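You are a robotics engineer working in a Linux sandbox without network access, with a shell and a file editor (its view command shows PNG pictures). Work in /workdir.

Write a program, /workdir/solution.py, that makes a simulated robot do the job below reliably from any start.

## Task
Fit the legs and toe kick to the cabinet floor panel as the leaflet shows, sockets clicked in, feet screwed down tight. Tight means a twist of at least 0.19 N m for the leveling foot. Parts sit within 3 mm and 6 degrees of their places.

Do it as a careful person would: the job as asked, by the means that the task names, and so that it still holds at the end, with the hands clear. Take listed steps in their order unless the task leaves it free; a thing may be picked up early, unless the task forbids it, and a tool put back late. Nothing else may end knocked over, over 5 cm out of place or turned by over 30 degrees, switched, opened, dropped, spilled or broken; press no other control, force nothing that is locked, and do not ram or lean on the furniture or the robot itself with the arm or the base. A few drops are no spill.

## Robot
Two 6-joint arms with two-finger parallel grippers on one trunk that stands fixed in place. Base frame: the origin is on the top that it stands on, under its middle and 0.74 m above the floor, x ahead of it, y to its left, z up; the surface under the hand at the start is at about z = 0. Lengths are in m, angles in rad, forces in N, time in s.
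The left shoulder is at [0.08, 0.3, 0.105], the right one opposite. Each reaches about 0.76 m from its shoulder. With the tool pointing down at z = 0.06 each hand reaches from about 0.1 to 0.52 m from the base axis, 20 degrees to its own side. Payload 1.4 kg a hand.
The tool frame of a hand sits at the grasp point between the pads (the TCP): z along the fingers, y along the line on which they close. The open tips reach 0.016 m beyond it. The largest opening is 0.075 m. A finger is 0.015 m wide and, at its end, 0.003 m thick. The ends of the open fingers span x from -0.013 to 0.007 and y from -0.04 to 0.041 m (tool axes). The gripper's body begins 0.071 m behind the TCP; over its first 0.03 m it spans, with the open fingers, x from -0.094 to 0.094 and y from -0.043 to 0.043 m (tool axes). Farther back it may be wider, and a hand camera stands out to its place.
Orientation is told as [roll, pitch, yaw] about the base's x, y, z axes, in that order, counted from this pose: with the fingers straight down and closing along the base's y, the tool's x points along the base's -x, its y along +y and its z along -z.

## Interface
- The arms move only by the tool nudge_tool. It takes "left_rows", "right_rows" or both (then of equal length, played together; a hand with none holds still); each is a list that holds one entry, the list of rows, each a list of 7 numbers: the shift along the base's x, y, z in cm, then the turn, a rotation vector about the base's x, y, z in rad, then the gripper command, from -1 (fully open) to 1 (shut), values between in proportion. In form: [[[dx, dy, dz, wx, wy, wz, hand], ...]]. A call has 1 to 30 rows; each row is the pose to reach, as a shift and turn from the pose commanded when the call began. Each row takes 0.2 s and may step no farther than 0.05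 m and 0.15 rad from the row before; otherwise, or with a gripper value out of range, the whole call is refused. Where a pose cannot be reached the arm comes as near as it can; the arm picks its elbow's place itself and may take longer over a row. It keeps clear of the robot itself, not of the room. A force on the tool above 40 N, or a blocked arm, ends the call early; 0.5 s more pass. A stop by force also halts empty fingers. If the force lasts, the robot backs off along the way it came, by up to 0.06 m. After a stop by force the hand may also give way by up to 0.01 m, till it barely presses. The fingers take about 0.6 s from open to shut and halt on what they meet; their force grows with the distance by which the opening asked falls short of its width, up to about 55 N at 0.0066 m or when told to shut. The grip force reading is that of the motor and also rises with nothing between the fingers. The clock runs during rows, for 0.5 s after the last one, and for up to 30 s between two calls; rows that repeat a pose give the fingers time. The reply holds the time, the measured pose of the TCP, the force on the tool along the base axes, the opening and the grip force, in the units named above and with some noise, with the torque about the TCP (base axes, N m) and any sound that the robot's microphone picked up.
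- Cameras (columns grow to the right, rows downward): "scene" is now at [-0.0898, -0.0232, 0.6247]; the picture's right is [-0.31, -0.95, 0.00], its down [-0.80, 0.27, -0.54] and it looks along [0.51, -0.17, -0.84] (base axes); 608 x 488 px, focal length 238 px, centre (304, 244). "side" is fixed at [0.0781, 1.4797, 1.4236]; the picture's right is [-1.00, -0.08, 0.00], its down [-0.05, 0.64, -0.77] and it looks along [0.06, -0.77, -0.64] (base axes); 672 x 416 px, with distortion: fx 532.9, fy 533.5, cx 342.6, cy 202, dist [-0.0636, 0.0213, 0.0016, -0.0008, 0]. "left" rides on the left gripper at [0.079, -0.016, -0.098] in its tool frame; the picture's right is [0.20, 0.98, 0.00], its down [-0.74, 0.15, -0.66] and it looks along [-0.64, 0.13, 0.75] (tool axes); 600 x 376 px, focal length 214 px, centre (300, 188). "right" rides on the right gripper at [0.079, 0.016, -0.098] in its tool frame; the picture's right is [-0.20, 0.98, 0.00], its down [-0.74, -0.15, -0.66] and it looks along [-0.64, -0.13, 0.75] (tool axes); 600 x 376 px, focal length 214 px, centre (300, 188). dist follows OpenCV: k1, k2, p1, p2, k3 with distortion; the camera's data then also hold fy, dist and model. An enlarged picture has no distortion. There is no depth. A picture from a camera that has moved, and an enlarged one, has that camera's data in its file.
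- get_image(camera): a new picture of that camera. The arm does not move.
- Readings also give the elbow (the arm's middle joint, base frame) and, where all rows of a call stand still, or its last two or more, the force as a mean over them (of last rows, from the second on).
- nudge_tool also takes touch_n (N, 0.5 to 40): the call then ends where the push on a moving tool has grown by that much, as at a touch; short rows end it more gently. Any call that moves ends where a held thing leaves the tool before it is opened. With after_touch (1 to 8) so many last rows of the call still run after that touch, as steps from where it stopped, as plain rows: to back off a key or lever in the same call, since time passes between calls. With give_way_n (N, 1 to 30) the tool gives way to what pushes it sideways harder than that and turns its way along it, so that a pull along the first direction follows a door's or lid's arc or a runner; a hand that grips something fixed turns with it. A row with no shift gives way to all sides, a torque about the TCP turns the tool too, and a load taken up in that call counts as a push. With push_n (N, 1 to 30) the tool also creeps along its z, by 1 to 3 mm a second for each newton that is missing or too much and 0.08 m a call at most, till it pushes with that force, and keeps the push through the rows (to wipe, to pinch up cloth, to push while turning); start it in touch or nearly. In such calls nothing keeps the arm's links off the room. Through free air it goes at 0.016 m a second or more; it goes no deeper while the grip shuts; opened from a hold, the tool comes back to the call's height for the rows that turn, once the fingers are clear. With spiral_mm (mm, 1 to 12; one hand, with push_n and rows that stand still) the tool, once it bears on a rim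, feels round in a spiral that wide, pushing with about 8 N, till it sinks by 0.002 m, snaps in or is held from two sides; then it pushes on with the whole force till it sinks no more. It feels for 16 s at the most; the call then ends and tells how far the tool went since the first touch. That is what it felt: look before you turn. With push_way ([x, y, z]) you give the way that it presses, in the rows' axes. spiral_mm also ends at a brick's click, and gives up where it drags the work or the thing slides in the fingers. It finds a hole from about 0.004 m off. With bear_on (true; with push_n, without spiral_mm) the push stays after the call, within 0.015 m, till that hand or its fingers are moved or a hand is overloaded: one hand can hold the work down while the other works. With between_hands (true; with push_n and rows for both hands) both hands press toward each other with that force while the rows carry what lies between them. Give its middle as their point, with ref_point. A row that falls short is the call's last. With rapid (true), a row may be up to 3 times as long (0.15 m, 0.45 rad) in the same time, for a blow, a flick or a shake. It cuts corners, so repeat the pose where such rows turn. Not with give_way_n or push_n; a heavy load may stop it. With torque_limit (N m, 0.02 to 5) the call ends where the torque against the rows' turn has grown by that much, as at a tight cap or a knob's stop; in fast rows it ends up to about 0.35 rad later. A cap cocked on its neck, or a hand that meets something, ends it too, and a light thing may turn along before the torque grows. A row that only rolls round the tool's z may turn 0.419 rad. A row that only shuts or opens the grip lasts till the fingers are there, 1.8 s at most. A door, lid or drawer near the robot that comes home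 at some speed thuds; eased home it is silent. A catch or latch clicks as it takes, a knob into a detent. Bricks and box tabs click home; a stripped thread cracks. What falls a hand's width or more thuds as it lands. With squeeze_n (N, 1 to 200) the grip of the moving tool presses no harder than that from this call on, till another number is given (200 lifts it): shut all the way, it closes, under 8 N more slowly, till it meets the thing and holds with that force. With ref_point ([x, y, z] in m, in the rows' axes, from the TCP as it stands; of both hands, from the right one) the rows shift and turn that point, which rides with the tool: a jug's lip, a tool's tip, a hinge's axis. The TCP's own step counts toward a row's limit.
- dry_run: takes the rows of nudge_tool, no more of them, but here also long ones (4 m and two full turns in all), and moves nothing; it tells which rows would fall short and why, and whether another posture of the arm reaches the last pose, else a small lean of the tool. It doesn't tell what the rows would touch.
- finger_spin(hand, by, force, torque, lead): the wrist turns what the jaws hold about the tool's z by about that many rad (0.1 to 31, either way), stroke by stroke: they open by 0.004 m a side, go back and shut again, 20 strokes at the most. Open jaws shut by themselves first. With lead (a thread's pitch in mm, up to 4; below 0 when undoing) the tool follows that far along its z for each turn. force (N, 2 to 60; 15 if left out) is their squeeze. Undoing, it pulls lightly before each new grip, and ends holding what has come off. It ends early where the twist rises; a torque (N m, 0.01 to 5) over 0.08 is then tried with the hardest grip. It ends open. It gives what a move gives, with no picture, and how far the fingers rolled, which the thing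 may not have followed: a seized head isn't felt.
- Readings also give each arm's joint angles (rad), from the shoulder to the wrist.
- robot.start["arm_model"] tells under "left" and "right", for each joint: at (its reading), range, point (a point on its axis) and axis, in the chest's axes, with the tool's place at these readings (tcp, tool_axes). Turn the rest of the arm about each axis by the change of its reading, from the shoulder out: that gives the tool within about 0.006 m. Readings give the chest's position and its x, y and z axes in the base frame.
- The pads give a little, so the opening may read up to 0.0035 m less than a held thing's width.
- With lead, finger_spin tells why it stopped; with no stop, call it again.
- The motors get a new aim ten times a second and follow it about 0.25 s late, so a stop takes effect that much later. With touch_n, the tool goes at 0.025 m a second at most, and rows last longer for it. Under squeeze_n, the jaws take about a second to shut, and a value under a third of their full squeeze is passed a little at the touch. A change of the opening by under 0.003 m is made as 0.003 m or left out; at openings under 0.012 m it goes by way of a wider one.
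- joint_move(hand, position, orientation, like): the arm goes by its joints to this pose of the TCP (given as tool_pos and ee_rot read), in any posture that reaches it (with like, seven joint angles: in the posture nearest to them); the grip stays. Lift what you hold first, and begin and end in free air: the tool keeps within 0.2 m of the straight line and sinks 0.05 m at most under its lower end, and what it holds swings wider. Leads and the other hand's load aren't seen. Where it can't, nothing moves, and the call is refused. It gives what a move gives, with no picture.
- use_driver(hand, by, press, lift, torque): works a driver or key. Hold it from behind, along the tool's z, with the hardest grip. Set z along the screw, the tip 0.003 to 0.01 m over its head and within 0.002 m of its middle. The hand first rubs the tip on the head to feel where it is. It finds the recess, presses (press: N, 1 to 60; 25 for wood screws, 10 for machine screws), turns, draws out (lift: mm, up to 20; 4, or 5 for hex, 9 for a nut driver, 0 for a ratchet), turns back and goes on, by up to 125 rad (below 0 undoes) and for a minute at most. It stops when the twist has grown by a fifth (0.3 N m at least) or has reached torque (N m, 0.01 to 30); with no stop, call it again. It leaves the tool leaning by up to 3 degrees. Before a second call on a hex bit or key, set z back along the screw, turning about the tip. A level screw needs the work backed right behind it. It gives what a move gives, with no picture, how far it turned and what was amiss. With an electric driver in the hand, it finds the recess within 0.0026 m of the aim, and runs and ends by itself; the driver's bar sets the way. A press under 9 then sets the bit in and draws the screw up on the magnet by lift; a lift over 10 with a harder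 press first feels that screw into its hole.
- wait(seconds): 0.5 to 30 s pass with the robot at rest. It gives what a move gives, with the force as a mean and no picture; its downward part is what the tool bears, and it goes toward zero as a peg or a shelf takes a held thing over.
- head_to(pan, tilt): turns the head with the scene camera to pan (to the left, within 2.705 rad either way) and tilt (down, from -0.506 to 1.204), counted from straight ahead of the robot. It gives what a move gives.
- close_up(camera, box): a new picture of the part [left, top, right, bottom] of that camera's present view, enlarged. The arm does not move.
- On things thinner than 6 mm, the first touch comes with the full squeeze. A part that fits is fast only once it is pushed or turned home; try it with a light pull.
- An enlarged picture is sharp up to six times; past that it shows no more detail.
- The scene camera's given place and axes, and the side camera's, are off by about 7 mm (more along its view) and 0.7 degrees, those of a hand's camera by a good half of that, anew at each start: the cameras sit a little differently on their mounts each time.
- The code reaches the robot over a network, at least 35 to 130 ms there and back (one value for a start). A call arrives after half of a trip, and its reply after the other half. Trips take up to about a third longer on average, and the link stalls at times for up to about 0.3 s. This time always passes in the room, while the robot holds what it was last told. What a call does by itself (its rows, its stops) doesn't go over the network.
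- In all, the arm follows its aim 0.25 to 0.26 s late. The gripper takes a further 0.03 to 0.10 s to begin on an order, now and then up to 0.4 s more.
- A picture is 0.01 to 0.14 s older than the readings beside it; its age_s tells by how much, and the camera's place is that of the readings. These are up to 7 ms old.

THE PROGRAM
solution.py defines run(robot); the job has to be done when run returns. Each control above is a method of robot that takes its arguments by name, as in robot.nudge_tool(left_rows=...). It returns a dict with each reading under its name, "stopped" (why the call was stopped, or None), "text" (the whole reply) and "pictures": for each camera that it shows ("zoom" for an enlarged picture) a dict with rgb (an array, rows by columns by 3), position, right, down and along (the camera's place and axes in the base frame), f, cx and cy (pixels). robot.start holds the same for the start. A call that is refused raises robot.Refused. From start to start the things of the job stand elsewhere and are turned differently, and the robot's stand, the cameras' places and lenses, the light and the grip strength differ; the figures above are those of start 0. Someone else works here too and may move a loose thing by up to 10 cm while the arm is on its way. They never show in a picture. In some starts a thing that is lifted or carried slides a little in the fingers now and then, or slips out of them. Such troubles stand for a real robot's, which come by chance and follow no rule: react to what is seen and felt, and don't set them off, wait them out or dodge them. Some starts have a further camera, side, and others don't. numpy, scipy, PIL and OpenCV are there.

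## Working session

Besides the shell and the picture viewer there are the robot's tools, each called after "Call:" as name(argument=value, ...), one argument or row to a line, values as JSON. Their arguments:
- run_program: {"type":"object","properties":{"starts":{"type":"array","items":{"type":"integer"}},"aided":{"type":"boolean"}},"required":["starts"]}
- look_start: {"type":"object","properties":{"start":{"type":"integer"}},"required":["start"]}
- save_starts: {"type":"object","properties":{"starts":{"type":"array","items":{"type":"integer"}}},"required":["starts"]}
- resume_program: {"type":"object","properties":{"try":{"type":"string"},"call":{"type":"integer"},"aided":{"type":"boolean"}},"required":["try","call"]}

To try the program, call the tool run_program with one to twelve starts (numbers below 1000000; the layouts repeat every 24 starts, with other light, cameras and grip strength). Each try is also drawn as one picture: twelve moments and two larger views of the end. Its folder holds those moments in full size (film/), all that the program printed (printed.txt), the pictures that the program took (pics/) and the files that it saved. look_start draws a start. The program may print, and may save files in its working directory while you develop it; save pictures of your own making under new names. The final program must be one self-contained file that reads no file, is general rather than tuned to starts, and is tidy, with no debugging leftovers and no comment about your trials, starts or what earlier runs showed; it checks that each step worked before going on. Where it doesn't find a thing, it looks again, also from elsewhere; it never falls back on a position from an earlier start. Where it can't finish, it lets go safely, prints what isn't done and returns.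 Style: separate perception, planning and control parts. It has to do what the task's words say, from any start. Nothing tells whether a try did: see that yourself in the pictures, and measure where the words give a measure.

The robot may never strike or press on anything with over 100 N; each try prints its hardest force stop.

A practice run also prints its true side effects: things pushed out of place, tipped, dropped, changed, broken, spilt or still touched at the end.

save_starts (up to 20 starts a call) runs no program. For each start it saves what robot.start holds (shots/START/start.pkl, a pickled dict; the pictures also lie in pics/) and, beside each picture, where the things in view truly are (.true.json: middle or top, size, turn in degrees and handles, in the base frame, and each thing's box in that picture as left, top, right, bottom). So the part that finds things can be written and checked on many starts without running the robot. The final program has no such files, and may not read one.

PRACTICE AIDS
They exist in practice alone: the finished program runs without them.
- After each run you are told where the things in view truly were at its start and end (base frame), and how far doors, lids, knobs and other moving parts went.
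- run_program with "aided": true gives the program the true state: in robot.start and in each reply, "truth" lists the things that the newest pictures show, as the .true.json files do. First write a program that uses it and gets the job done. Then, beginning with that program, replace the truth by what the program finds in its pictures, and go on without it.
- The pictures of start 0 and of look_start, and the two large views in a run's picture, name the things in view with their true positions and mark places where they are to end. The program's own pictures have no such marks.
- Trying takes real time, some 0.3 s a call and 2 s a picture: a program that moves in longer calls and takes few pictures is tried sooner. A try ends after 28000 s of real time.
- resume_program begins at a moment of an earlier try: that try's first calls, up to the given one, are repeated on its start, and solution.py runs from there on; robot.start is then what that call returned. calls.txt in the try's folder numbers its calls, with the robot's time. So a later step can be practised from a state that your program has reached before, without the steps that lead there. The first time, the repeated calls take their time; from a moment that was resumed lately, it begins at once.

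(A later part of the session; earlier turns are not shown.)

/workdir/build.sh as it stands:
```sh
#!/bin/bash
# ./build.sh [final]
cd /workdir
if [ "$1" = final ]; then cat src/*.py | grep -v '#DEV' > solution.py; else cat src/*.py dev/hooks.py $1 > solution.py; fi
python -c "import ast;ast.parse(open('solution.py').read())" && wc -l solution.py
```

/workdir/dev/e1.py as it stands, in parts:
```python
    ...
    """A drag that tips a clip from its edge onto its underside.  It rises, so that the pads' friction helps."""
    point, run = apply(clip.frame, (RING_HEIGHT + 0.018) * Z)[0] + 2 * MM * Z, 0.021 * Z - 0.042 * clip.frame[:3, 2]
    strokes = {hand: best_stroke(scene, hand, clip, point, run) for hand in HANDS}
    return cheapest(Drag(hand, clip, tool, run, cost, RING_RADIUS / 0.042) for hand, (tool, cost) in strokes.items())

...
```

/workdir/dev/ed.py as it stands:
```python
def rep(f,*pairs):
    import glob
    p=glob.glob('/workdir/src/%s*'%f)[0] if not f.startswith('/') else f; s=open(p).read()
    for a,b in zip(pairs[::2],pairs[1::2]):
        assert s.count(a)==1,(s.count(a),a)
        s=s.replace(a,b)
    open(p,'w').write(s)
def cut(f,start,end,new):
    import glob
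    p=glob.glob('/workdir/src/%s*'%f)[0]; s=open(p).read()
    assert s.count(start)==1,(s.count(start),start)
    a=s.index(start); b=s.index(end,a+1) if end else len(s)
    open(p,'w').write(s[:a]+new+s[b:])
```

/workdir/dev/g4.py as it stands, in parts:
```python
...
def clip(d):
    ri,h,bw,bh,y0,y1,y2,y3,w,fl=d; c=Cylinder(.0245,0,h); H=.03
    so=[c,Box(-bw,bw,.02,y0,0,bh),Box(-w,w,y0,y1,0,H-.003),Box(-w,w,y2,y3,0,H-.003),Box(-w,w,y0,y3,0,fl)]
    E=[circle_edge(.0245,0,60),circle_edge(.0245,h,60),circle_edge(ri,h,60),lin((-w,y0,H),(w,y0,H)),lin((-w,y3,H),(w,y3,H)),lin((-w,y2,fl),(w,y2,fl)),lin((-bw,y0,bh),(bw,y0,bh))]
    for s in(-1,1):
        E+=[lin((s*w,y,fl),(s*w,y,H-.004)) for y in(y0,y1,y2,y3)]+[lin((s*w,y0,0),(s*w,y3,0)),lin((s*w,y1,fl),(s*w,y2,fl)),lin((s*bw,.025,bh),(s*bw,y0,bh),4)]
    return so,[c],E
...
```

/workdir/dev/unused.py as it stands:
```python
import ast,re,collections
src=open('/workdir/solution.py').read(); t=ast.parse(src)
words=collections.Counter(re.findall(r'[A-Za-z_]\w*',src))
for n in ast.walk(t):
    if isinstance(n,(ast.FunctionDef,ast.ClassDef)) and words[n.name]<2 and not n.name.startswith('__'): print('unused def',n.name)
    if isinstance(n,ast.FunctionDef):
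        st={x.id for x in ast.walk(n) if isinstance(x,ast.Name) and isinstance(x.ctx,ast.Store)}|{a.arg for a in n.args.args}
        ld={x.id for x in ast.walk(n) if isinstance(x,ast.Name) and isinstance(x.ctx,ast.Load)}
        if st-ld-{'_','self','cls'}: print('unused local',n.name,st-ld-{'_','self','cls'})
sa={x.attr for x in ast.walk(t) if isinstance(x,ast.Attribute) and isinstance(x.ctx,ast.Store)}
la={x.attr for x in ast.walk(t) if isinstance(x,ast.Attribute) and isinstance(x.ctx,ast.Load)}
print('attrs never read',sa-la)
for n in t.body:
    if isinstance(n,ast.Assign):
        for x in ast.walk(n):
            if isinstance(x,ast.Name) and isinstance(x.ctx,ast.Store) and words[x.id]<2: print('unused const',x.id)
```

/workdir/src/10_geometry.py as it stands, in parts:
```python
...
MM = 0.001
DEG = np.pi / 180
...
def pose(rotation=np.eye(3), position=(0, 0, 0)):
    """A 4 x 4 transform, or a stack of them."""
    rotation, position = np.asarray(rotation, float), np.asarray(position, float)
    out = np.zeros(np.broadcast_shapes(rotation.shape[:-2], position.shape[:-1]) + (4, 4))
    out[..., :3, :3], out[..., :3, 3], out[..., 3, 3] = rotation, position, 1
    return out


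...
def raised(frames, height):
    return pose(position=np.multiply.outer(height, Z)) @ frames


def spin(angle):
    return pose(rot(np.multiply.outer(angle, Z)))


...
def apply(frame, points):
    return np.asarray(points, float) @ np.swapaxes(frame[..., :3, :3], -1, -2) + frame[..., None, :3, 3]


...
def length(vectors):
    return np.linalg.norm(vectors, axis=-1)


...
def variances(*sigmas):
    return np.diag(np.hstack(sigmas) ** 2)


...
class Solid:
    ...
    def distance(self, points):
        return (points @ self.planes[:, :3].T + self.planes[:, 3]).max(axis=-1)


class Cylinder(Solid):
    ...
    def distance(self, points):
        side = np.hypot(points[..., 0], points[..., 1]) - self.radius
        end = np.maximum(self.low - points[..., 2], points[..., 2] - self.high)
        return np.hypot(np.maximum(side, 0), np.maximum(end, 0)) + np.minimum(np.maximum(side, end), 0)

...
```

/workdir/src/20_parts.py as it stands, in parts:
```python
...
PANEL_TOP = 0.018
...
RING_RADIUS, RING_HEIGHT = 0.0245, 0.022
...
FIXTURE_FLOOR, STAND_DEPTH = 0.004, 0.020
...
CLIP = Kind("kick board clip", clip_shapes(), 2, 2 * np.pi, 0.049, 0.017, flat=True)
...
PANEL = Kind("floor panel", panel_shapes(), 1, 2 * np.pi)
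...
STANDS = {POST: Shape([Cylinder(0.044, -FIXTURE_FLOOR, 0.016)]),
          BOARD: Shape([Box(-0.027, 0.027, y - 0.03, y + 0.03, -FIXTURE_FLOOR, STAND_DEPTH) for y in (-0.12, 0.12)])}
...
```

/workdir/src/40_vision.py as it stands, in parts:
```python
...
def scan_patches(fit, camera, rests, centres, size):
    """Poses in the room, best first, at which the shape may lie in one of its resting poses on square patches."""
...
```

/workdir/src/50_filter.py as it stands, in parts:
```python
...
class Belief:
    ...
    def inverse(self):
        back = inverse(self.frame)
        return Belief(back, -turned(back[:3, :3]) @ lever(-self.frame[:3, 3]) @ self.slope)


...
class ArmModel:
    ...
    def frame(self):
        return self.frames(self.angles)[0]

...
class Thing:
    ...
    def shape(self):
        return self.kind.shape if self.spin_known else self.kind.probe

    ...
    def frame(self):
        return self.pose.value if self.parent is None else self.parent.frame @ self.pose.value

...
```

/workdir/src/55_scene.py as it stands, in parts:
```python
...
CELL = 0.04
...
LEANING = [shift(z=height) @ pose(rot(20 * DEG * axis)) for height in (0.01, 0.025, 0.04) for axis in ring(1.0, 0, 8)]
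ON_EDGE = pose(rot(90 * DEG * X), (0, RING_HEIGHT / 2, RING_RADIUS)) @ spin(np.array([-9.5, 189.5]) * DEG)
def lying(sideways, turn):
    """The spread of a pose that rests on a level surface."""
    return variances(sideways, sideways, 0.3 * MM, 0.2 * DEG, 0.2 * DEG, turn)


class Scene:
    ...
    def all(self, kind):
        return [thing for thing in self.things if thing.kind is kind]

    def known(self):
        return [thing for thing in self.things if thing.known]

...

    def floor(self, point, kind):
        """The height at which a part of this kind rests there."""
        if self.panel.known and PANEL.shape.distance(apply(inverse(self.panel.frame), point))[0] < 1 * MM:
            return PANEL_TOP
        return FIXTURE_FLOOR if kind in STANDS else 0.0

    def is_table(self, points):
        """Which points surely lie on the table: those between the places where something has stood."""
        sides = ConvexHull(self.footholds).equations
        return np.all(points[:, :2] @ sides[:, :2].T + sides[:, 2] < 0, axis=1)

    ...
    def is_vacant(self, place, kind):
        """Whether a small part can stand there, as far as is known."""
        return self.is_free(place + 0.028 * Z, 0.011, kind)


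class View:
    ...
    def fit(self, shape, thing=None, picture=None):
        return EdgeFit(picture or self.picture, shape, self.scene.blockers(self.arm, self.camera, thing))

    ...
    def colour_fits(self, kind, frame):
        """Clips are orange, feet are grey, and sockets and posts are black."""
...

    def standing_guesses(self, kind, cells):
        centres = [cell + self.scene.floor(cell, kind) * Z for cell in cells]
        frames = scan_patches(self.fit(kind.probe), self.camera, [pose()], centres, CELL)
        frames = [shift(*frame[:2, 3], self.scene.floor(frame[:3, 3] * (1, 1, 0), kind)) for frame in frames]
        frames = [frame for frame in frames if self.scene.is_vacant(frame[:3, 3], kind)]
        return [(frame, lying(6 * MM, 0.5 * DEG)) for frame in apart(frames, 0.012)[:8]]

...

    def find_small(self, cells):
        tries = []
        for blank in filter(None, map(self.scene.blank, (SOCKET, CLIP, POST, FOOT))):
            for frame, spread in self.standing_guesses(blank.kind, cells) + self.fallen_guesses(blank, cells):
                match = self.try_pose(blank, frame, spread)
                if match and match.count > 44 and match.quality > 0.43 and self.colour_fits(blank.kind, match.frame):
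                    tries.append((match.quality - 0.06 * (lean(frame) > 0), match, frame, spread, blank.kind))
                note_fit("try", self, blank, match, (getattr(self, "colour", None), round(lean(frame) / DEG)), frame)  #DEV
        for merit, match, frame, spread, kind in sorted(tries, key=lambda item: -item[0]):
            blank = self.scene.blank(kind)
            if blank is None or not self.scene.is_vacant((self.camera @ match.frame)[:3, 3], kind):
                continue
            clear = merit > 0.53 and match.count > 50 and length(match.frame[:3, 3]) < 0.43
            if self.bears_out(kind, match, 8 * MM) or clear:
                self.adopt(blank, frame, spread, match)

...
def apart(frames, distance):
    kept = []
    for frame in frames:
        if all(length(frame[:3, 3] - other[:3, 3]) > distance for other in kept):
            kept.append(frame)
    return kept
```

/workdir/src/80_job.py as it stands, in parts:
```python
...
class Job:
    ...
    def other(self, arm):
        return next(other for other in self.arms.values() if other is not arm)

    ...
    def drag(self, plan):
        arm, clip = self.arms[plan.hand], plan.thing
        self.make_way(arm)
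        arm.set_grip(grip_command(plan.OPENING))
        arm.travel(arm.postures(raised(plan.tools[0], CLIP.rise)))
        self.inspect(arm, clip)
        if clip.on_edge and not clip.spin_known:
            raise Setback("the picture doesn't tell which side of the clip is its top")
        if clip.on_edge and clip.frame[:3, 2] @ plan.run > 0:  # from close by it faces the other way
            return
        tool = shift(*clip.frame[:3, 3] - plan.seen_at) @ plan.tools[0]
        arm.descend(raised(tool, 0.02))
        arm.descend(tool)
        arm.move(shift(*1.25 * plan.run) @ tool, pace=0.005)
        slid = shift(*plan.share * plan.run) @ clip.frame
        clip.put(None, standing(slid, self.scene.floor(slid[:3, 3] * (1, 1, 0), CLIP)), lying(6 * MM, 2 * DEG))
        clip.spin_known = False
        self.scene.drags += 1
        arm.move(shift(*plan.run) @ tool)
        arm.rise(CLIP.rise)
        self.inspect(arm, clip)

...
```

```bash
cd /workdir/dev && cat > t2.py <<'E'
from ed import *
cut('55','    def floor(self, point, kind):','    def is_table','''    def floor(self, point, kind):
        """The height at which a part of this kind rests over or under a point."""
        inside = np.r_[point[:2], PANEL_TOP / 2]
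        if self.panel.known and PANEL.shape.distance(apply(inverse(self.panel.frame), inside))[0] < 1 * MM:
            return PANEL_TOP
        return FIXTURE_FLOOR if kind in STANDS else 0.0

''')
cut('55','    def standing_guesses','    def find_small','''    def scan_floor(self, kind, rests, cells):
        """Poses, best first, at which a part may rest in one of these ways on what lies in these cells."""
        centres = [cell + self.scene.floor(cell, kind) * Z for cell in cells]
        frames = scan_patches(self.fit(kind.probe), self.camera, rests, centres, CELL)
        return [raised(frame, self.scene.floor(frame[:3, 3], kind) + rests[0][2, 3] - frame[2, 3]) for frame in frames]

    def standing_guesses(self, kind, cells):
        frames = [frame for frame in self.scan_floor(kind, [pose()], cells) if self.scene.is_vacant(frame[:3, 3], kind)]
        return [(frame, lying(6 * MM, 0.5 * DEG)) for frame in apart(frames, 0.012)[:8]]

    def fallen_guesses(self, thing, cells):
        """Near where it fell, a part that was dropped may lean on something, and a clip may stand on its edge."""
        if thing.dropped_at is None:
            return []
        kind, near = thing.kind, cells[length(cells[:, :2] - thing.dropped_at) < 0.13]
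        fellows = [other.frame[:2, 3] for other in self.scene.known() if other.kind is kind]

        def likeliest(frames, spread):
            return [(frame, spread) for frame in frames if all(length(frame[:2, 3] - place) > 0.045 for place in fellows)
                    and self.colour_fits(kind, inverse(self.camera) @ frame)][:6]

        leaning = scan_patches(self.fit(kind.probe), self.camera, LEANING, near, CELL)
        on_edge = self.scan_floor(kind, spin(np.arange(0, 360, 15) * DEG) @ ON_EDGE[0], near) if kind is CLIP else []
        return (likeliest(leaning, variances([7 * MM] * 3, 9 * DEG, 9 * DEG, 0.5 * DEG))
                + likeliest(on_edge, lying(5 * MM, 8 * DEG)))

''')
rep('80','self.scene.floor(slid[:3, 3] * (1, 1, 0), CLIP)','self.scene.floor(slid[:3, 3], CLIP)')
rep('65','''    point, run = apply(clip.frame, (RING_HEIGHT + 0.018) * Z)[0] + 2 * MM * Z, 0.021 * Z - 0.042 * clip.frame[:3, 2]
''','''    point, run = apply(clip.frame, (RING_HEIGHT + 0.018) * Z)[0] - 7 * MM * Z, 0.023 * Z - 0.048 * clip.frame[:3, 2]
''','RING_RADIUS / 0.042','RING_RADIUS / 0.048')
E
python t2.py && grep -n "def raised" -A4 ../src/*.py && cd .. && ./build.sh dev/edge.py && awk 'length>120' src/*.py | grep -v '#DEV'
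```

```text
../src/10_geometry.py:63:def raised(frames, height):
../src/10_geometry.py-64-    return pose(position=np.multiply.outer(height, Z)) @ frames
../src/10_geometry.py-65-
../src/10_geometry.py-66-
../src/10_geometry.py-67-def spin(angle):
2807 solution.py
            return [(frame, spread) for frame in frames if all(length(frame[:2, 3] - place) > 0.045 for place in fellows)
```

```bash
cd /workdir/dev && cat > t3.py <<'E'
from ed import *
rep('55','''            return [(frame, spread) for frame in frames if all(length(frame[:2, 3] - place) > 0.045 for place in fellows)
                    and self.colour_fits(kind, inverse(self.camera) @ frame)][:6]
''','''            frames = [frame for frame in frames if all(length(frame[:2, 3] - place) > 0.045 for place in fellows)]
            return [(frame, spread) for frame in frames if self.colour_fits(kind, inverse(self.camera) @ frame)][:6]
''')
E
python t3.py && cd .. && ./build.sh dev/edge.py
```

```text
2807 solution.py
```

Call:
run_program(
  starts=[1091,1043,1011,1055],
  aided=true,
)

```text
start 1091: the program ran to its end; ended at 335 s after 169 calls; force stops 0; side effects: none; picture: runs/084_start1091/film.png
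truly, at the start (base frame, m): leg post middle [0.21, -0.225, 0.057], turned -90.0 degrees; leg post middle [0.28, -0.225, 0.057], turned -90.0 degrees; leg post middle [0.35, -0.225, 0.057], turned -90.0 degrees; leg post middle [0.42, -0.225, 0.057], turned -90.0 degrees; kick board clip middle [0.356, 0.35, 0.015], turned -95.0 degrees; kick board clip middle [0.39, 0.475, 0.015], turned -87.0 degrees; toe kick board middle [0.365, 0.28, 0.042], turned 0.0 degrees; leg socket middle [0.183, 0.339, 0.019], turned -100.0 degrees; leveling foot middle [0.13, -0.222, 0.02], turned -91.0 degrees; leg socket middle [0.196, 0.488, 0.019], turned -44.0 degrees; leveling foot middle [0.206, -0.321, 0.02], turned -100.0 degrees; leg socket middle [0.27, 0.369, 0.019], turned -83.0 degrees; leveling foot middle [0.412, -0.33, 0.02], turned -113.0 degrees; leg socket middle [0.294, 0.469, 0.019], turned -59.0 degrees; leveling foot middle [0.257, -0.436, 0.02], turned -94.0 degrees; cabinet floor panel middle [0.3, 0.03, 0.009], turned -90.0 degrees
truly, at the end (base frame, m): leg post middle [0.21, -0.225, 0.057], turned -90.0 degrees; leg post middle [0.28, -0.225, 0.057], turned -90.0 degrees; leg post middle [0.35, -0.225, 0.057], turned -90.0 degrees; leg post middle [0.42, -0.225, 0.057], turned -90.0 degrees; kick board clip middle [0.288, -0.009, 0.033], turned -116.0 degrees; kick board clip middle [0.39, 0.475, 0.015], turned -87.0 degrees; toe kick board middle [0.365, 0.28, 0.042], turned 0.0 degrees; leg socket middle [0.183, 0.339, 0.019], turned -100.0 degrees; leveling foot middle [0.13, -0.222, 0.02], turned -91.0 degrees; leg socket middle [0.196, 0.488, 0.019], turned -44.0 degrees; leveling foot middle [0.206, -0.321, 0.02], turned -100.0 degrees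; leg socket middle [0.27, 0.369, 0.019], turned -83.0 degrees; leveling foot middle [0.412, -0.33, 0.02], turned -113.0 degrees; leg socket middle [0.294, 0.469, 0.019], turned -59.0 degrees; leveling foot middle [0.257, -0.436, 0.02], turned -94.0 degrees; cabinet floor panel middle [0.3, 0.03, 0.009], turned -90.0 degrees
round 0 True 0
round 1 True 0
round 2 True 0
round 3 True 0

start 1043: the program ran to its end; ended at 367 s after 174 calls; force stops 0; side effects: none; picture: runs/084_start1043/film.png
truly, at the start (base frame, m): leg post middle [0.21, -0.225, 0.057], turned -90.0 degrees; leg post middle [0.28, -0.225, 0.057], turned -90.0 degrees; leg post middle [0.35, -0.225, 0.057], turned -90.0 degrees; leg post middle [0.42, -0.225, 0.057], turned -90.0 degrees; kick board clip middle [0.356, 0.35, 0.015], turned -95.0 degrees; kick board clip middle [0.39, 0.475, 0.015], turned -87.0 degrees; toe kick board middle [0.365, 0.28, 0.042], turned 0.0 degrees; leg socket middle [0.183, 0.339, 0.019], turned -100.0 degrees; leveling foot middle [0.13, -0.222, 0.02], turned -91.0 degrees; leg socket middle [0.196, 0.488, 0.019], turned -44.0 degrees; leveling foot middle [0.206, -0.321, 0.02], turned -100.0 degrees; leg socket middle [0.27, 0.369, 0.019], turned -83.0 degrees; leveling foot middle [0.412, -0.33, 0.02], turned -113.0 degrees; leg socket middle [0.294, 0.469, 0.019], turned -59.0 degrees; leveling foot middle [0.257, -0.436, 0.02], turned -94.0 degrees; cabinet floor panel middle [0.3, 0.03, 0.009], turned -90.0 degrees
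truly, at the end (base frame, m): leg post middle [0.21, -0.225, 0.057], turned -90.0 degrees; leg post middle [0.28, -0.225, 0.057], turned -90.0 degrees; leg post middle [0.35, -0.225, 0.057], turned -90.0 degrees; leg post middle [0.42, -0.225, 0.057], turned -90.0 degrees; kick board clip middle [0.297, 0.158, 0.033], turned -153.0 degrees; kick board clip middle [0.105, -0.026, 0.015], turned 33.0 degrees; toe kick board middle [0.365, 0.28, 0.042], turned 0.0 degrees; leg socket middle [0.183, 0.339, 0.019], turned -100.0 degrees; leveling foot middle [0.13, -0.222, 0.02], turned -91.0 degrees; leg socket middle [0.196, 0.488, 0.019], turned -44.0 degrees; leveling foot middle [0.206, -0.321, 0.02], turned -100.0 degrees; leg socket middle [0.27, 0.369, 0.019], turned -83.0 degrees; leveling foot middle [0.412, -0.33, 0.02], turned -113.0 degrees; leg socket middle [0.294, 0.469, 0.019], turned -59.0 degrees; leveling foot middle [0.257, -0.436, 0.02], turned -94.0 degrees; cabinet floor panel middle [0.3, 0.03, 0.009], turned -90.0 degrees
round 0 True 0
round 1 True 0
round 2 True 0
round 3 True 0

start 1011: the program ran to its end; ended at 400 s after 197 calls; force stops 0; side effects: none; picture: runs/084_start1011/film.png
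truly, at the start (base frame, m): leg post middle [0.21, -0.425, 0.057], turned -90.0 degrees; leg post middle [0.28, -0.425, 0.057], turned -90.0 degrees; leg post middle [0.35, -0.425, 0.057], turned -90.0 degrees; leg post middle [0.42, -0.425, 0.057], turned -90.0 degrees; kick board clip middle [0.383, 0.155, 0.015], turned -98.0 degrees; kick board clip middle [0.486, 0.231, 0.015], turned -94.0 degrees; toe kick board middle [0.365, 0.08, 0.042], turned 0.0 degrees; leg socket middle [0.122, 0.125, 0.019], turned -91.0 degrees; leveling foot middle [0.106, -0.465, 0.02], turned -71.0 degrees; leg socket middle [0.135, 0.214, 0.019], turned -70.0 degrees; leveling foot middle [0.192, -0.537, 0.02], turned -100.0 degrees; leg socket middle [0.263, 0.159, 0.019], turned -62.0 degrees; leveling foot middle [0.298, -0.516, 0.02], turned -79.0 degrees; leg socket middle [0.291, 0.249, 0.019], turned -32.0 degrees; leveling foot middle [0.29, -0.605, 0.02], turned -83.0 degrees; screw box middle [0.358, -0.891, 0.238], turned -86.0 degrees
truly, at the end (base frame, m): leg post middle [0.21, -0.425, 0.057], turned -90.0 degrees; leg post middle [0.28, -0.425, 0.057], turned -90.0 degrees; leg post middle [0.35, -0.425, 0.057], turned -90.0 degrees; leg post middle [0.42, -0.425, 0.057], turned -90.0 degrees; kick board clip middle [0.387, 0.208, 0.015], turned 73.0 degrees; kick board clip middle [0.291, -0.185, 0.033], turned 131.0 degrees; toe kick board middle [0.365, 0.08, 0.042], turned 0.0 degrees; leg socket middle [0.122, 0.125, 0.019], turned -91.0 degrees; leveling foot middle [0.106, -0.465, 0.02], turned -71.0 degrees; leg socket middle [0.135, 0.214, 0.019], turned -70.0 degrees; leveling foot middle [0.192, -0.537, 0.02], turned -100.0 degrees; leg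 socket middle [0.263, 0.159, 0.019], turned -62.0 degrees; leveling foot middle [0.298, -0.516, 0.02], turned -79.0 degrees; leg socket middle [0.291, 0.249, 0.019], turned -32.0 degrees; leveling foot middle [0.29, -0.605, 0.02], turned -83.0 degrees; cabinet floor panel middle [0.3, -0.17, 0.009], turned -90.0 degrees
round 0 True 0
Setback: the kick board clip is not where it was
round 1 True 0
round 2 True 0
round 3 True 0

start 1055: the program ran to its end; ended at 265 s after 141 calls; force stops 0; side effects: none; picture: runs/084_start1055/film.png
truly, at the start (base frame, m): leg post middle [0.21, -0.425, 0.057], turned -90.0 degrees; leg post middle [0.28, -0.425, 0.057], turned -90.0 degrees; leg post middle [0.35, -0.425, 0.057], turned -90.0 degrees; leg post middle [0.42, -0.425, 0.057], turned -90.0 degrees; kick board clip middle [0.483, 0.17, 0.015], turned -86.0 degrees; kick board clip middle [0.516, 0.259, 0.015], turned -86.0 degrees; toe kick board middle [0.365, 0.08, 0.042], turned 0.0 degrees; leg socket middle [0.19, 0.174, 0.019], turned -99.0 degrees; leveling foot middle [0.084, -0.509, 0.02], turned -65.0 degrees; leg socket middle [0.088, 0.123, 0.019], turned -64.0 degrees; leveling foot middle [0.146, -0.627, 0.02], turned -45.0 degrees; leg socket middle [0.293, 0.159, 0.019], turned -74.0 degrees; leveling foot middle [0.248, -0.512, 0.02], turned -76.0 degrees; leg socket middle [0.271, 0.275, 0.019], turned -89.0 degrees; leveling foot middle [0.352, -0.536, 0.02], turned -41.0 degrees; screw box middle [0.358, -0.891, 0.238], turned -86.0 degrees
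truly, at the end (base frame, m): leg post middle [0.21, -0.425, 0.057], turned -90.0 degrees; leg post middle [0.28, -0.425, 0.057], turned -90.0 degrees; leg post middle [0.35, -0.425, 0.057], turned -90.0 degrees; leg post middle [0.42, -0.425, 0.057], turned -90.0 degrees; kick board clip middle [0.093, -0.124, 0.015], turned 11.0 degrees; kick board clip middle [0.383, 0.148, 0.015], turned 73.0 degrees; toe kick board middle [0.365, 0.08, 0.042], turned 0.0 degrees; leg socket middle [0.19, 0.174, 0.019], turned -99.0 degrees; leveling foot middle [0.084, -0.509, 0.02], turned -65.0 degrees; leg socket middle [0.088, 0.123, 0.019], turned -64.0 degrees; leveling foot middle [0.146, -0.627, 0.02], turned -45.0 degrees; leg socket middle [0.293, 0.159, 0.019], turned -74.0 degrees; leveling foot middle [0.248, -0.512, 0.02], turned -76.0 degrees; leg socket middle [0.271, 0.275, 0.019], turned -89.0 degrees; leveling foot middle [0.352, -0.536, 0.02], turned -41.0 degrees; cabinet floor panel middle [0.3, -0.17, 0.009], turned -90.0 degrees
round 0 True 0
round 1 True 0
Setback: the arm would meet the robot's body
Setback: the arm would meet the robot's body
Setback: the arm would meet the robot's body
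Setback: the arm would meet the robot's body
```

```bash
cd /workdir && grep -nE 'PLAN|DROP|TIP|AFTER|SETBACK' runs/084_start1055/out.txt | cut -c1-200; tail -42 runs/084_start1055/out.txt | grep -v track | cut -c1-330; echo; grep -nE 'PLAN|DROP|TIP|top|AFTER|SETBACK' runs/084_start1011/out.txt | cut -c1-200
```

```text
198:[47 111s] PLAN 9 left [0.38 0.16 0.06]
221:[64 146s] DROP [0.38 0.16 0.06] {'name': 'kick board clip', 'centre': [0.386, 0.189, 0.022], 'size': [0.049, 0.076, 0.03], 'yaw': 3.0, 'tilt': 90, 'foot_top_z': [-0.008, 0.052]}
237:[66 156s] TIP left [0.4  0.18 0.02] [ 0.   -0.05  0.02] 2.1341140915478567
260:[77 174s] AFTER {'name': 'kick board clip', 'centre': [0.383, 0.148, 0.015], 'size': [0.049, 0.076, 0.03], 'yaw': 73.0, 'tilt': 0, 'foot_top_z': [0.0, 0.03]}
262:[77 174s] PLAN 3 left [ 0.1  -0.12  0.06]
280:[91 202s] DROP [ 0.1  -0.12  0.06] {'name': 'kick board clip', 'centre': [0.132, -0.108, 0.022], 'size': [0.049, 0.076, 0.03], 'yaw': -61.0, 'tilt': 90, 'foot_top_z': [-0.008, 0.052]}
314:[97 224s] TIP right [ 0.12 -0.13  0.02] [-0.04 -0.02  0.02] 3.2953322533090015
338:[108 243s] AFTER {'name': 'kick board clip', 'centre': [0.093, -0.124, 0.015], 'size': [0.049, 0.076, 0.03], 'yaw': 11.0, 'tilt': 0, 'foot_top_z': [0.0, 0.03]}
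340:[108 243s] PLAN 3 right [ 0.28 -0.16  0.07]
352:[116 254s] SETBACK the arm would meet the robot's body 
355:[117 255s] PLAN 2 right [ 0.3  -0.28  0.07]
367:[124 263s] SETBACK the arm would meet the robot's body 
370:[125 264s] PLAN 1 right [ 0.32 -0.18  0.07]
383:[133 273s] SETBACK the arm would meet the robot's body 
386:[134 274s] PLAN 2 right [ 0.3  -0.24  0.07]
398:[141 283s] SETBACK the arm would meet the robot's body 
[120 257s] spin kick board clip 0.0 [0.56 0.  ]
[121 260s]   move right t 241.8 tool [  96.4 -142.    41.9] lead [  3 -24 -81 102   0   6] F [-0.2, -0.8, 2.8] T [-0.12, 0.08, 0.01] w 0.0651  
[123 263s]   move right t 244.8 tool [  96.9 -140.9   35.5] lead [  1 -17  -5  19   1   5] F [0.1, -0.7, 1.7] T [-0.07, 0.04, 0.02] w 0.0651  
[124 263s] SETBACK the arm would meet the robot's body 
[125 264s]   move right t 246.1 tool [ 102.9 -118.6   63.1] lead [-60 -23 160 -76   2 -79] F [-2.3, -3.4, -4.3] T [0.09, -0.17, 0.06] w 0.0651  
[125 264s] checkpoint 125 []
[125 264s] PLAN 1 right [ 0.32 -0.18  0.07]
[126 265s]   move right t 247.3 tool [  97.1 -139.2   71.3] lead [  63  212  -73  -29   -2 -138] F [-0.6, 2.1, 0.1] T [0.06, -0.13, 0.09] w 0.0651  
[127 266s]   move right t 248.1 tool [  97.  -139.    71.4] lead [-2  0  0  1  0 -2] F [0.5, -0.1, -0.5] T [-0.01, -0.01, -0.04] w 0.0651 ANCHOR 
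[129 268s] spin kick board clip 0.0 [0.42 0.  ]
[130 270s]   move right t 251.6 tool [  95.8 -142.    42.6] lead [  -2  -26 -102  117   -5  -15] F [-0.5, -0.4, 2.7] T [-0.05, 0.07, -0.02] w 0.0651  
[132 272s]   move right t 254.5 tool [  95.2 -143.    38.6] lead [ -5   9  -5   5  -4 -12] F [-0.2, -0.5, 0.9] T [-0.05, 0.04, -0.01] w 0.0651  
[133 273s]   move right t 255.2 tool [  95.2 -143.1   38.7] lead [ -1   8  -3   3  -2 -10] F [-0.5, 0.2, -0.4] T [-0.01, 0.01, 0.02] w 0.0651 ANCHOR 
[133 273s] SETBACK the arm would meet the robot's body 
[134 274s]   move right t 256.4 tool [ 100.3 -119.2   63. ] lead [-67 -47 115   3   0 -92] F [-1.2, -2.0, -3.3] T [0.11, -0.04, 0.03] w 0.0651  
[134 274s] checkpoint 134 []
[134 274s] PLAN 2 right [ 0.3  -0.24  0.07]
[135 275s]   move right t 257.5 tool [  98.9 -138.3   66.3] lead [ 74  65 -22 -95  11 100] F [1.4, 3.7, 1.9] T [0.02, -0.06, -0.04] w 0.0651  
[137 277s] spin kick board clip 0.0 [0.41 0.  ]
[138 279s]   move right t 261.3 tool [  95.8 -142.5   41. ] lead [  5 -25 -86 108   2   8] F [-2.8, 0.6, 1.0] T [-0.05, -0.02, -0.06] w 0.0651  
[140 282s]   move right t 264.1 tool [  95.3 -143.    37.8] lead [-2  3 -5  5 -2 -4] F [2.8, 0.1, 3.0] T [-0.05, 0.07, -0.01] w 0.0651  
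[141 283s]   move right t 264.9 tool [  95.  -143.2   37.7] lead [ 1 -1 -8  6  0  3] F [-0.4, -0.3, -1.5] T [0.05, -0.08, 0.03] w 0.0651 ANCHOR 
[141 283s] SETBACK the arm would meet the robot's body 

238:[66 159s] PLAN 7 left [0.38 0.22 0.06]
259:[81 188s] DROP [0.38 0.22 0.06] {'name': 'kick board clip', 'centre': [0.39, 0.248, 0.022], 'size': [0.049, 0.076, 0.03], 'yaw': 2.0, 'tilt': 90, 'foot_top_z': [-0.008, 0.052]}
272:[83 194s] top [0.58 0.42 0.57 0.44]
274:[83 194s] TIP left [0.4  0.26 0.02] [-0.    0.05  0.02] 2.6542263930356307
286:[87 202s] top [0.46 0.6  0.79 0.52]
287:[87 202s] AFTER {'name': 'kick board clip', 'centre': [0.39, 0.248, 0.022], 'size': [0.049, 0.076, 0.03], 'yaw': 2.0, 'tilt': 90, 'foot_top_z': [-0.008, 0.052]}
288:[87 202s] TIP left [0.41 0.24 0.02] [ 0.   -0.05  0.02] 2.918819302896503
296:[92 209s] top [0.77 0.53 0.58 0.56]
309:[99 221s] AFTER {'name': 'kick board clip', 'centre': [0.387, 0.208, 0.015], 'size': [0.049, 0.076, 0.03], 'yaw': 73.0, 'tilt': 0, 'foot_top_z': [0.0, 0.03]}
311:[99 221s] PLAN 6 left [ 0.3  -0.12  0.07]
328:[113 249s] DROP [ 0.3  -0.12  0.07] {'name': 'kick board clip', 'centre': [0.301, -0.089, 0.04], 'size': [0.049, 0.076, 0.03], 'yaw': -37.0, 'tilt': 90, 'foot_top_z': [0.01, 0.07]}
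348:[116 258s] top [0.42 0.71 0.59 0.34]
350:[116 258s] TIP right [ 0.29 -0.09  0.04] [-0.03 -0.04  0.02] 4.876388701895192
358:[121 269s] top [0.51 0.74 0.52 0.51]
368:[128 282s] SETBACK the kick board clip is not where it was 
385:[130 289s] top [0.6  0.51 0.47 0.78]
387:[130 289s] TIP right [ 0.27 -0.13  0.04] [-0.01 -0.05  0.02] 3.785478031396388
394:[134 296s] top [0.45 0.77 0.56 0.5 ]
405:[141 307s] AFTER {'name': 'kick board clip', 'centre': [0.273, -0.161, 0.033], 'size': [0.049, 0.076, 0.03], 'yaw': -92.0, 'tilt': 0, 'foot_top_z': [0.018, 0.048]}
407:[141 308s] PLAN 11 right [ 0.3  -0.12  0.07]
427:[156 340s] DROP [ 0.3  -0.12  0.07] {'name': 'kick board clip', 'centre': [0.284, -0.152, 0.04], 'size': [0.049, 0.076, 0.03], 'yaw': -173.0, 'tilt': 90, 'foot_top_z': [0.01, 0.07]}
441:[159 348s] top [0.41 0.5  0.65 0.35]
443:[159 348s] TIP right [ 0.27 -0.14  0.04] [-0.01  0.05  0.02] 3.4140191522854417
449:[163 357s] top [0.75 0.41 0.47 0.53]
460:[170 369s] AFTER {'name': 'kick board clip', 'centre': [0.279, -0.114, 0.033], 'size': [0.049, 0.076, 0.03], 'yaw': -91.0, 'tilt': 0, 'foot_top_z': [0.018, 0.048]}
462:[170 369s] PLAN 11 right [ 0.28 -0.18  0.07]
482:[184 402s] DROP [ 0.28 -0.18  0.07] {'name': 'kick board clip', 'centre': [0.25, -0.158, 0.04], 'size': [0.049, 0.076, 0.03], 'yaw': 65.0, 'tilt': 90, 'foot_top_z': [0.01, 0.07]}
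501:[186 408s] top [0.36 0.47 0.57 0.38]
503:[186 408s] TIP right [ 0.28 -0.15  0.04] [ 0.04 -0.02  0.02] 3.7472030121072364
509:[190 417s] top [0.8  0.48 0.48 0.57]
520:[197 429s] AFTER {'name': 'kick board clip', 'centre': [0.291, -0.185, 0.033], 'size': [0.049, 0.076, 0.03], 'yaw': 131.0, 'tilt': 0, 'foot_top_z': [0.018, 0.048]}
```

```bash
cd /workdir && rm -rf src_bak_13 && cp -r src src_bak_13 && ./build.sh && cd dev && python unused.py
```

```text
2758 solution.py
unused local note_fit {'frame'}
unused def wrench
unused def go_on
unused local go_on {'more'}
unused local dump {'s'}
unused def persistent_id
unused local persistent_id {'s'}
unused local __getattr__ {'s'}
unused def persistent_load
unused local persistent_load {'s'}
attrs never read {'colour', 'scores'}
unused const POST_STAND
unused const BOARD_STAND
```

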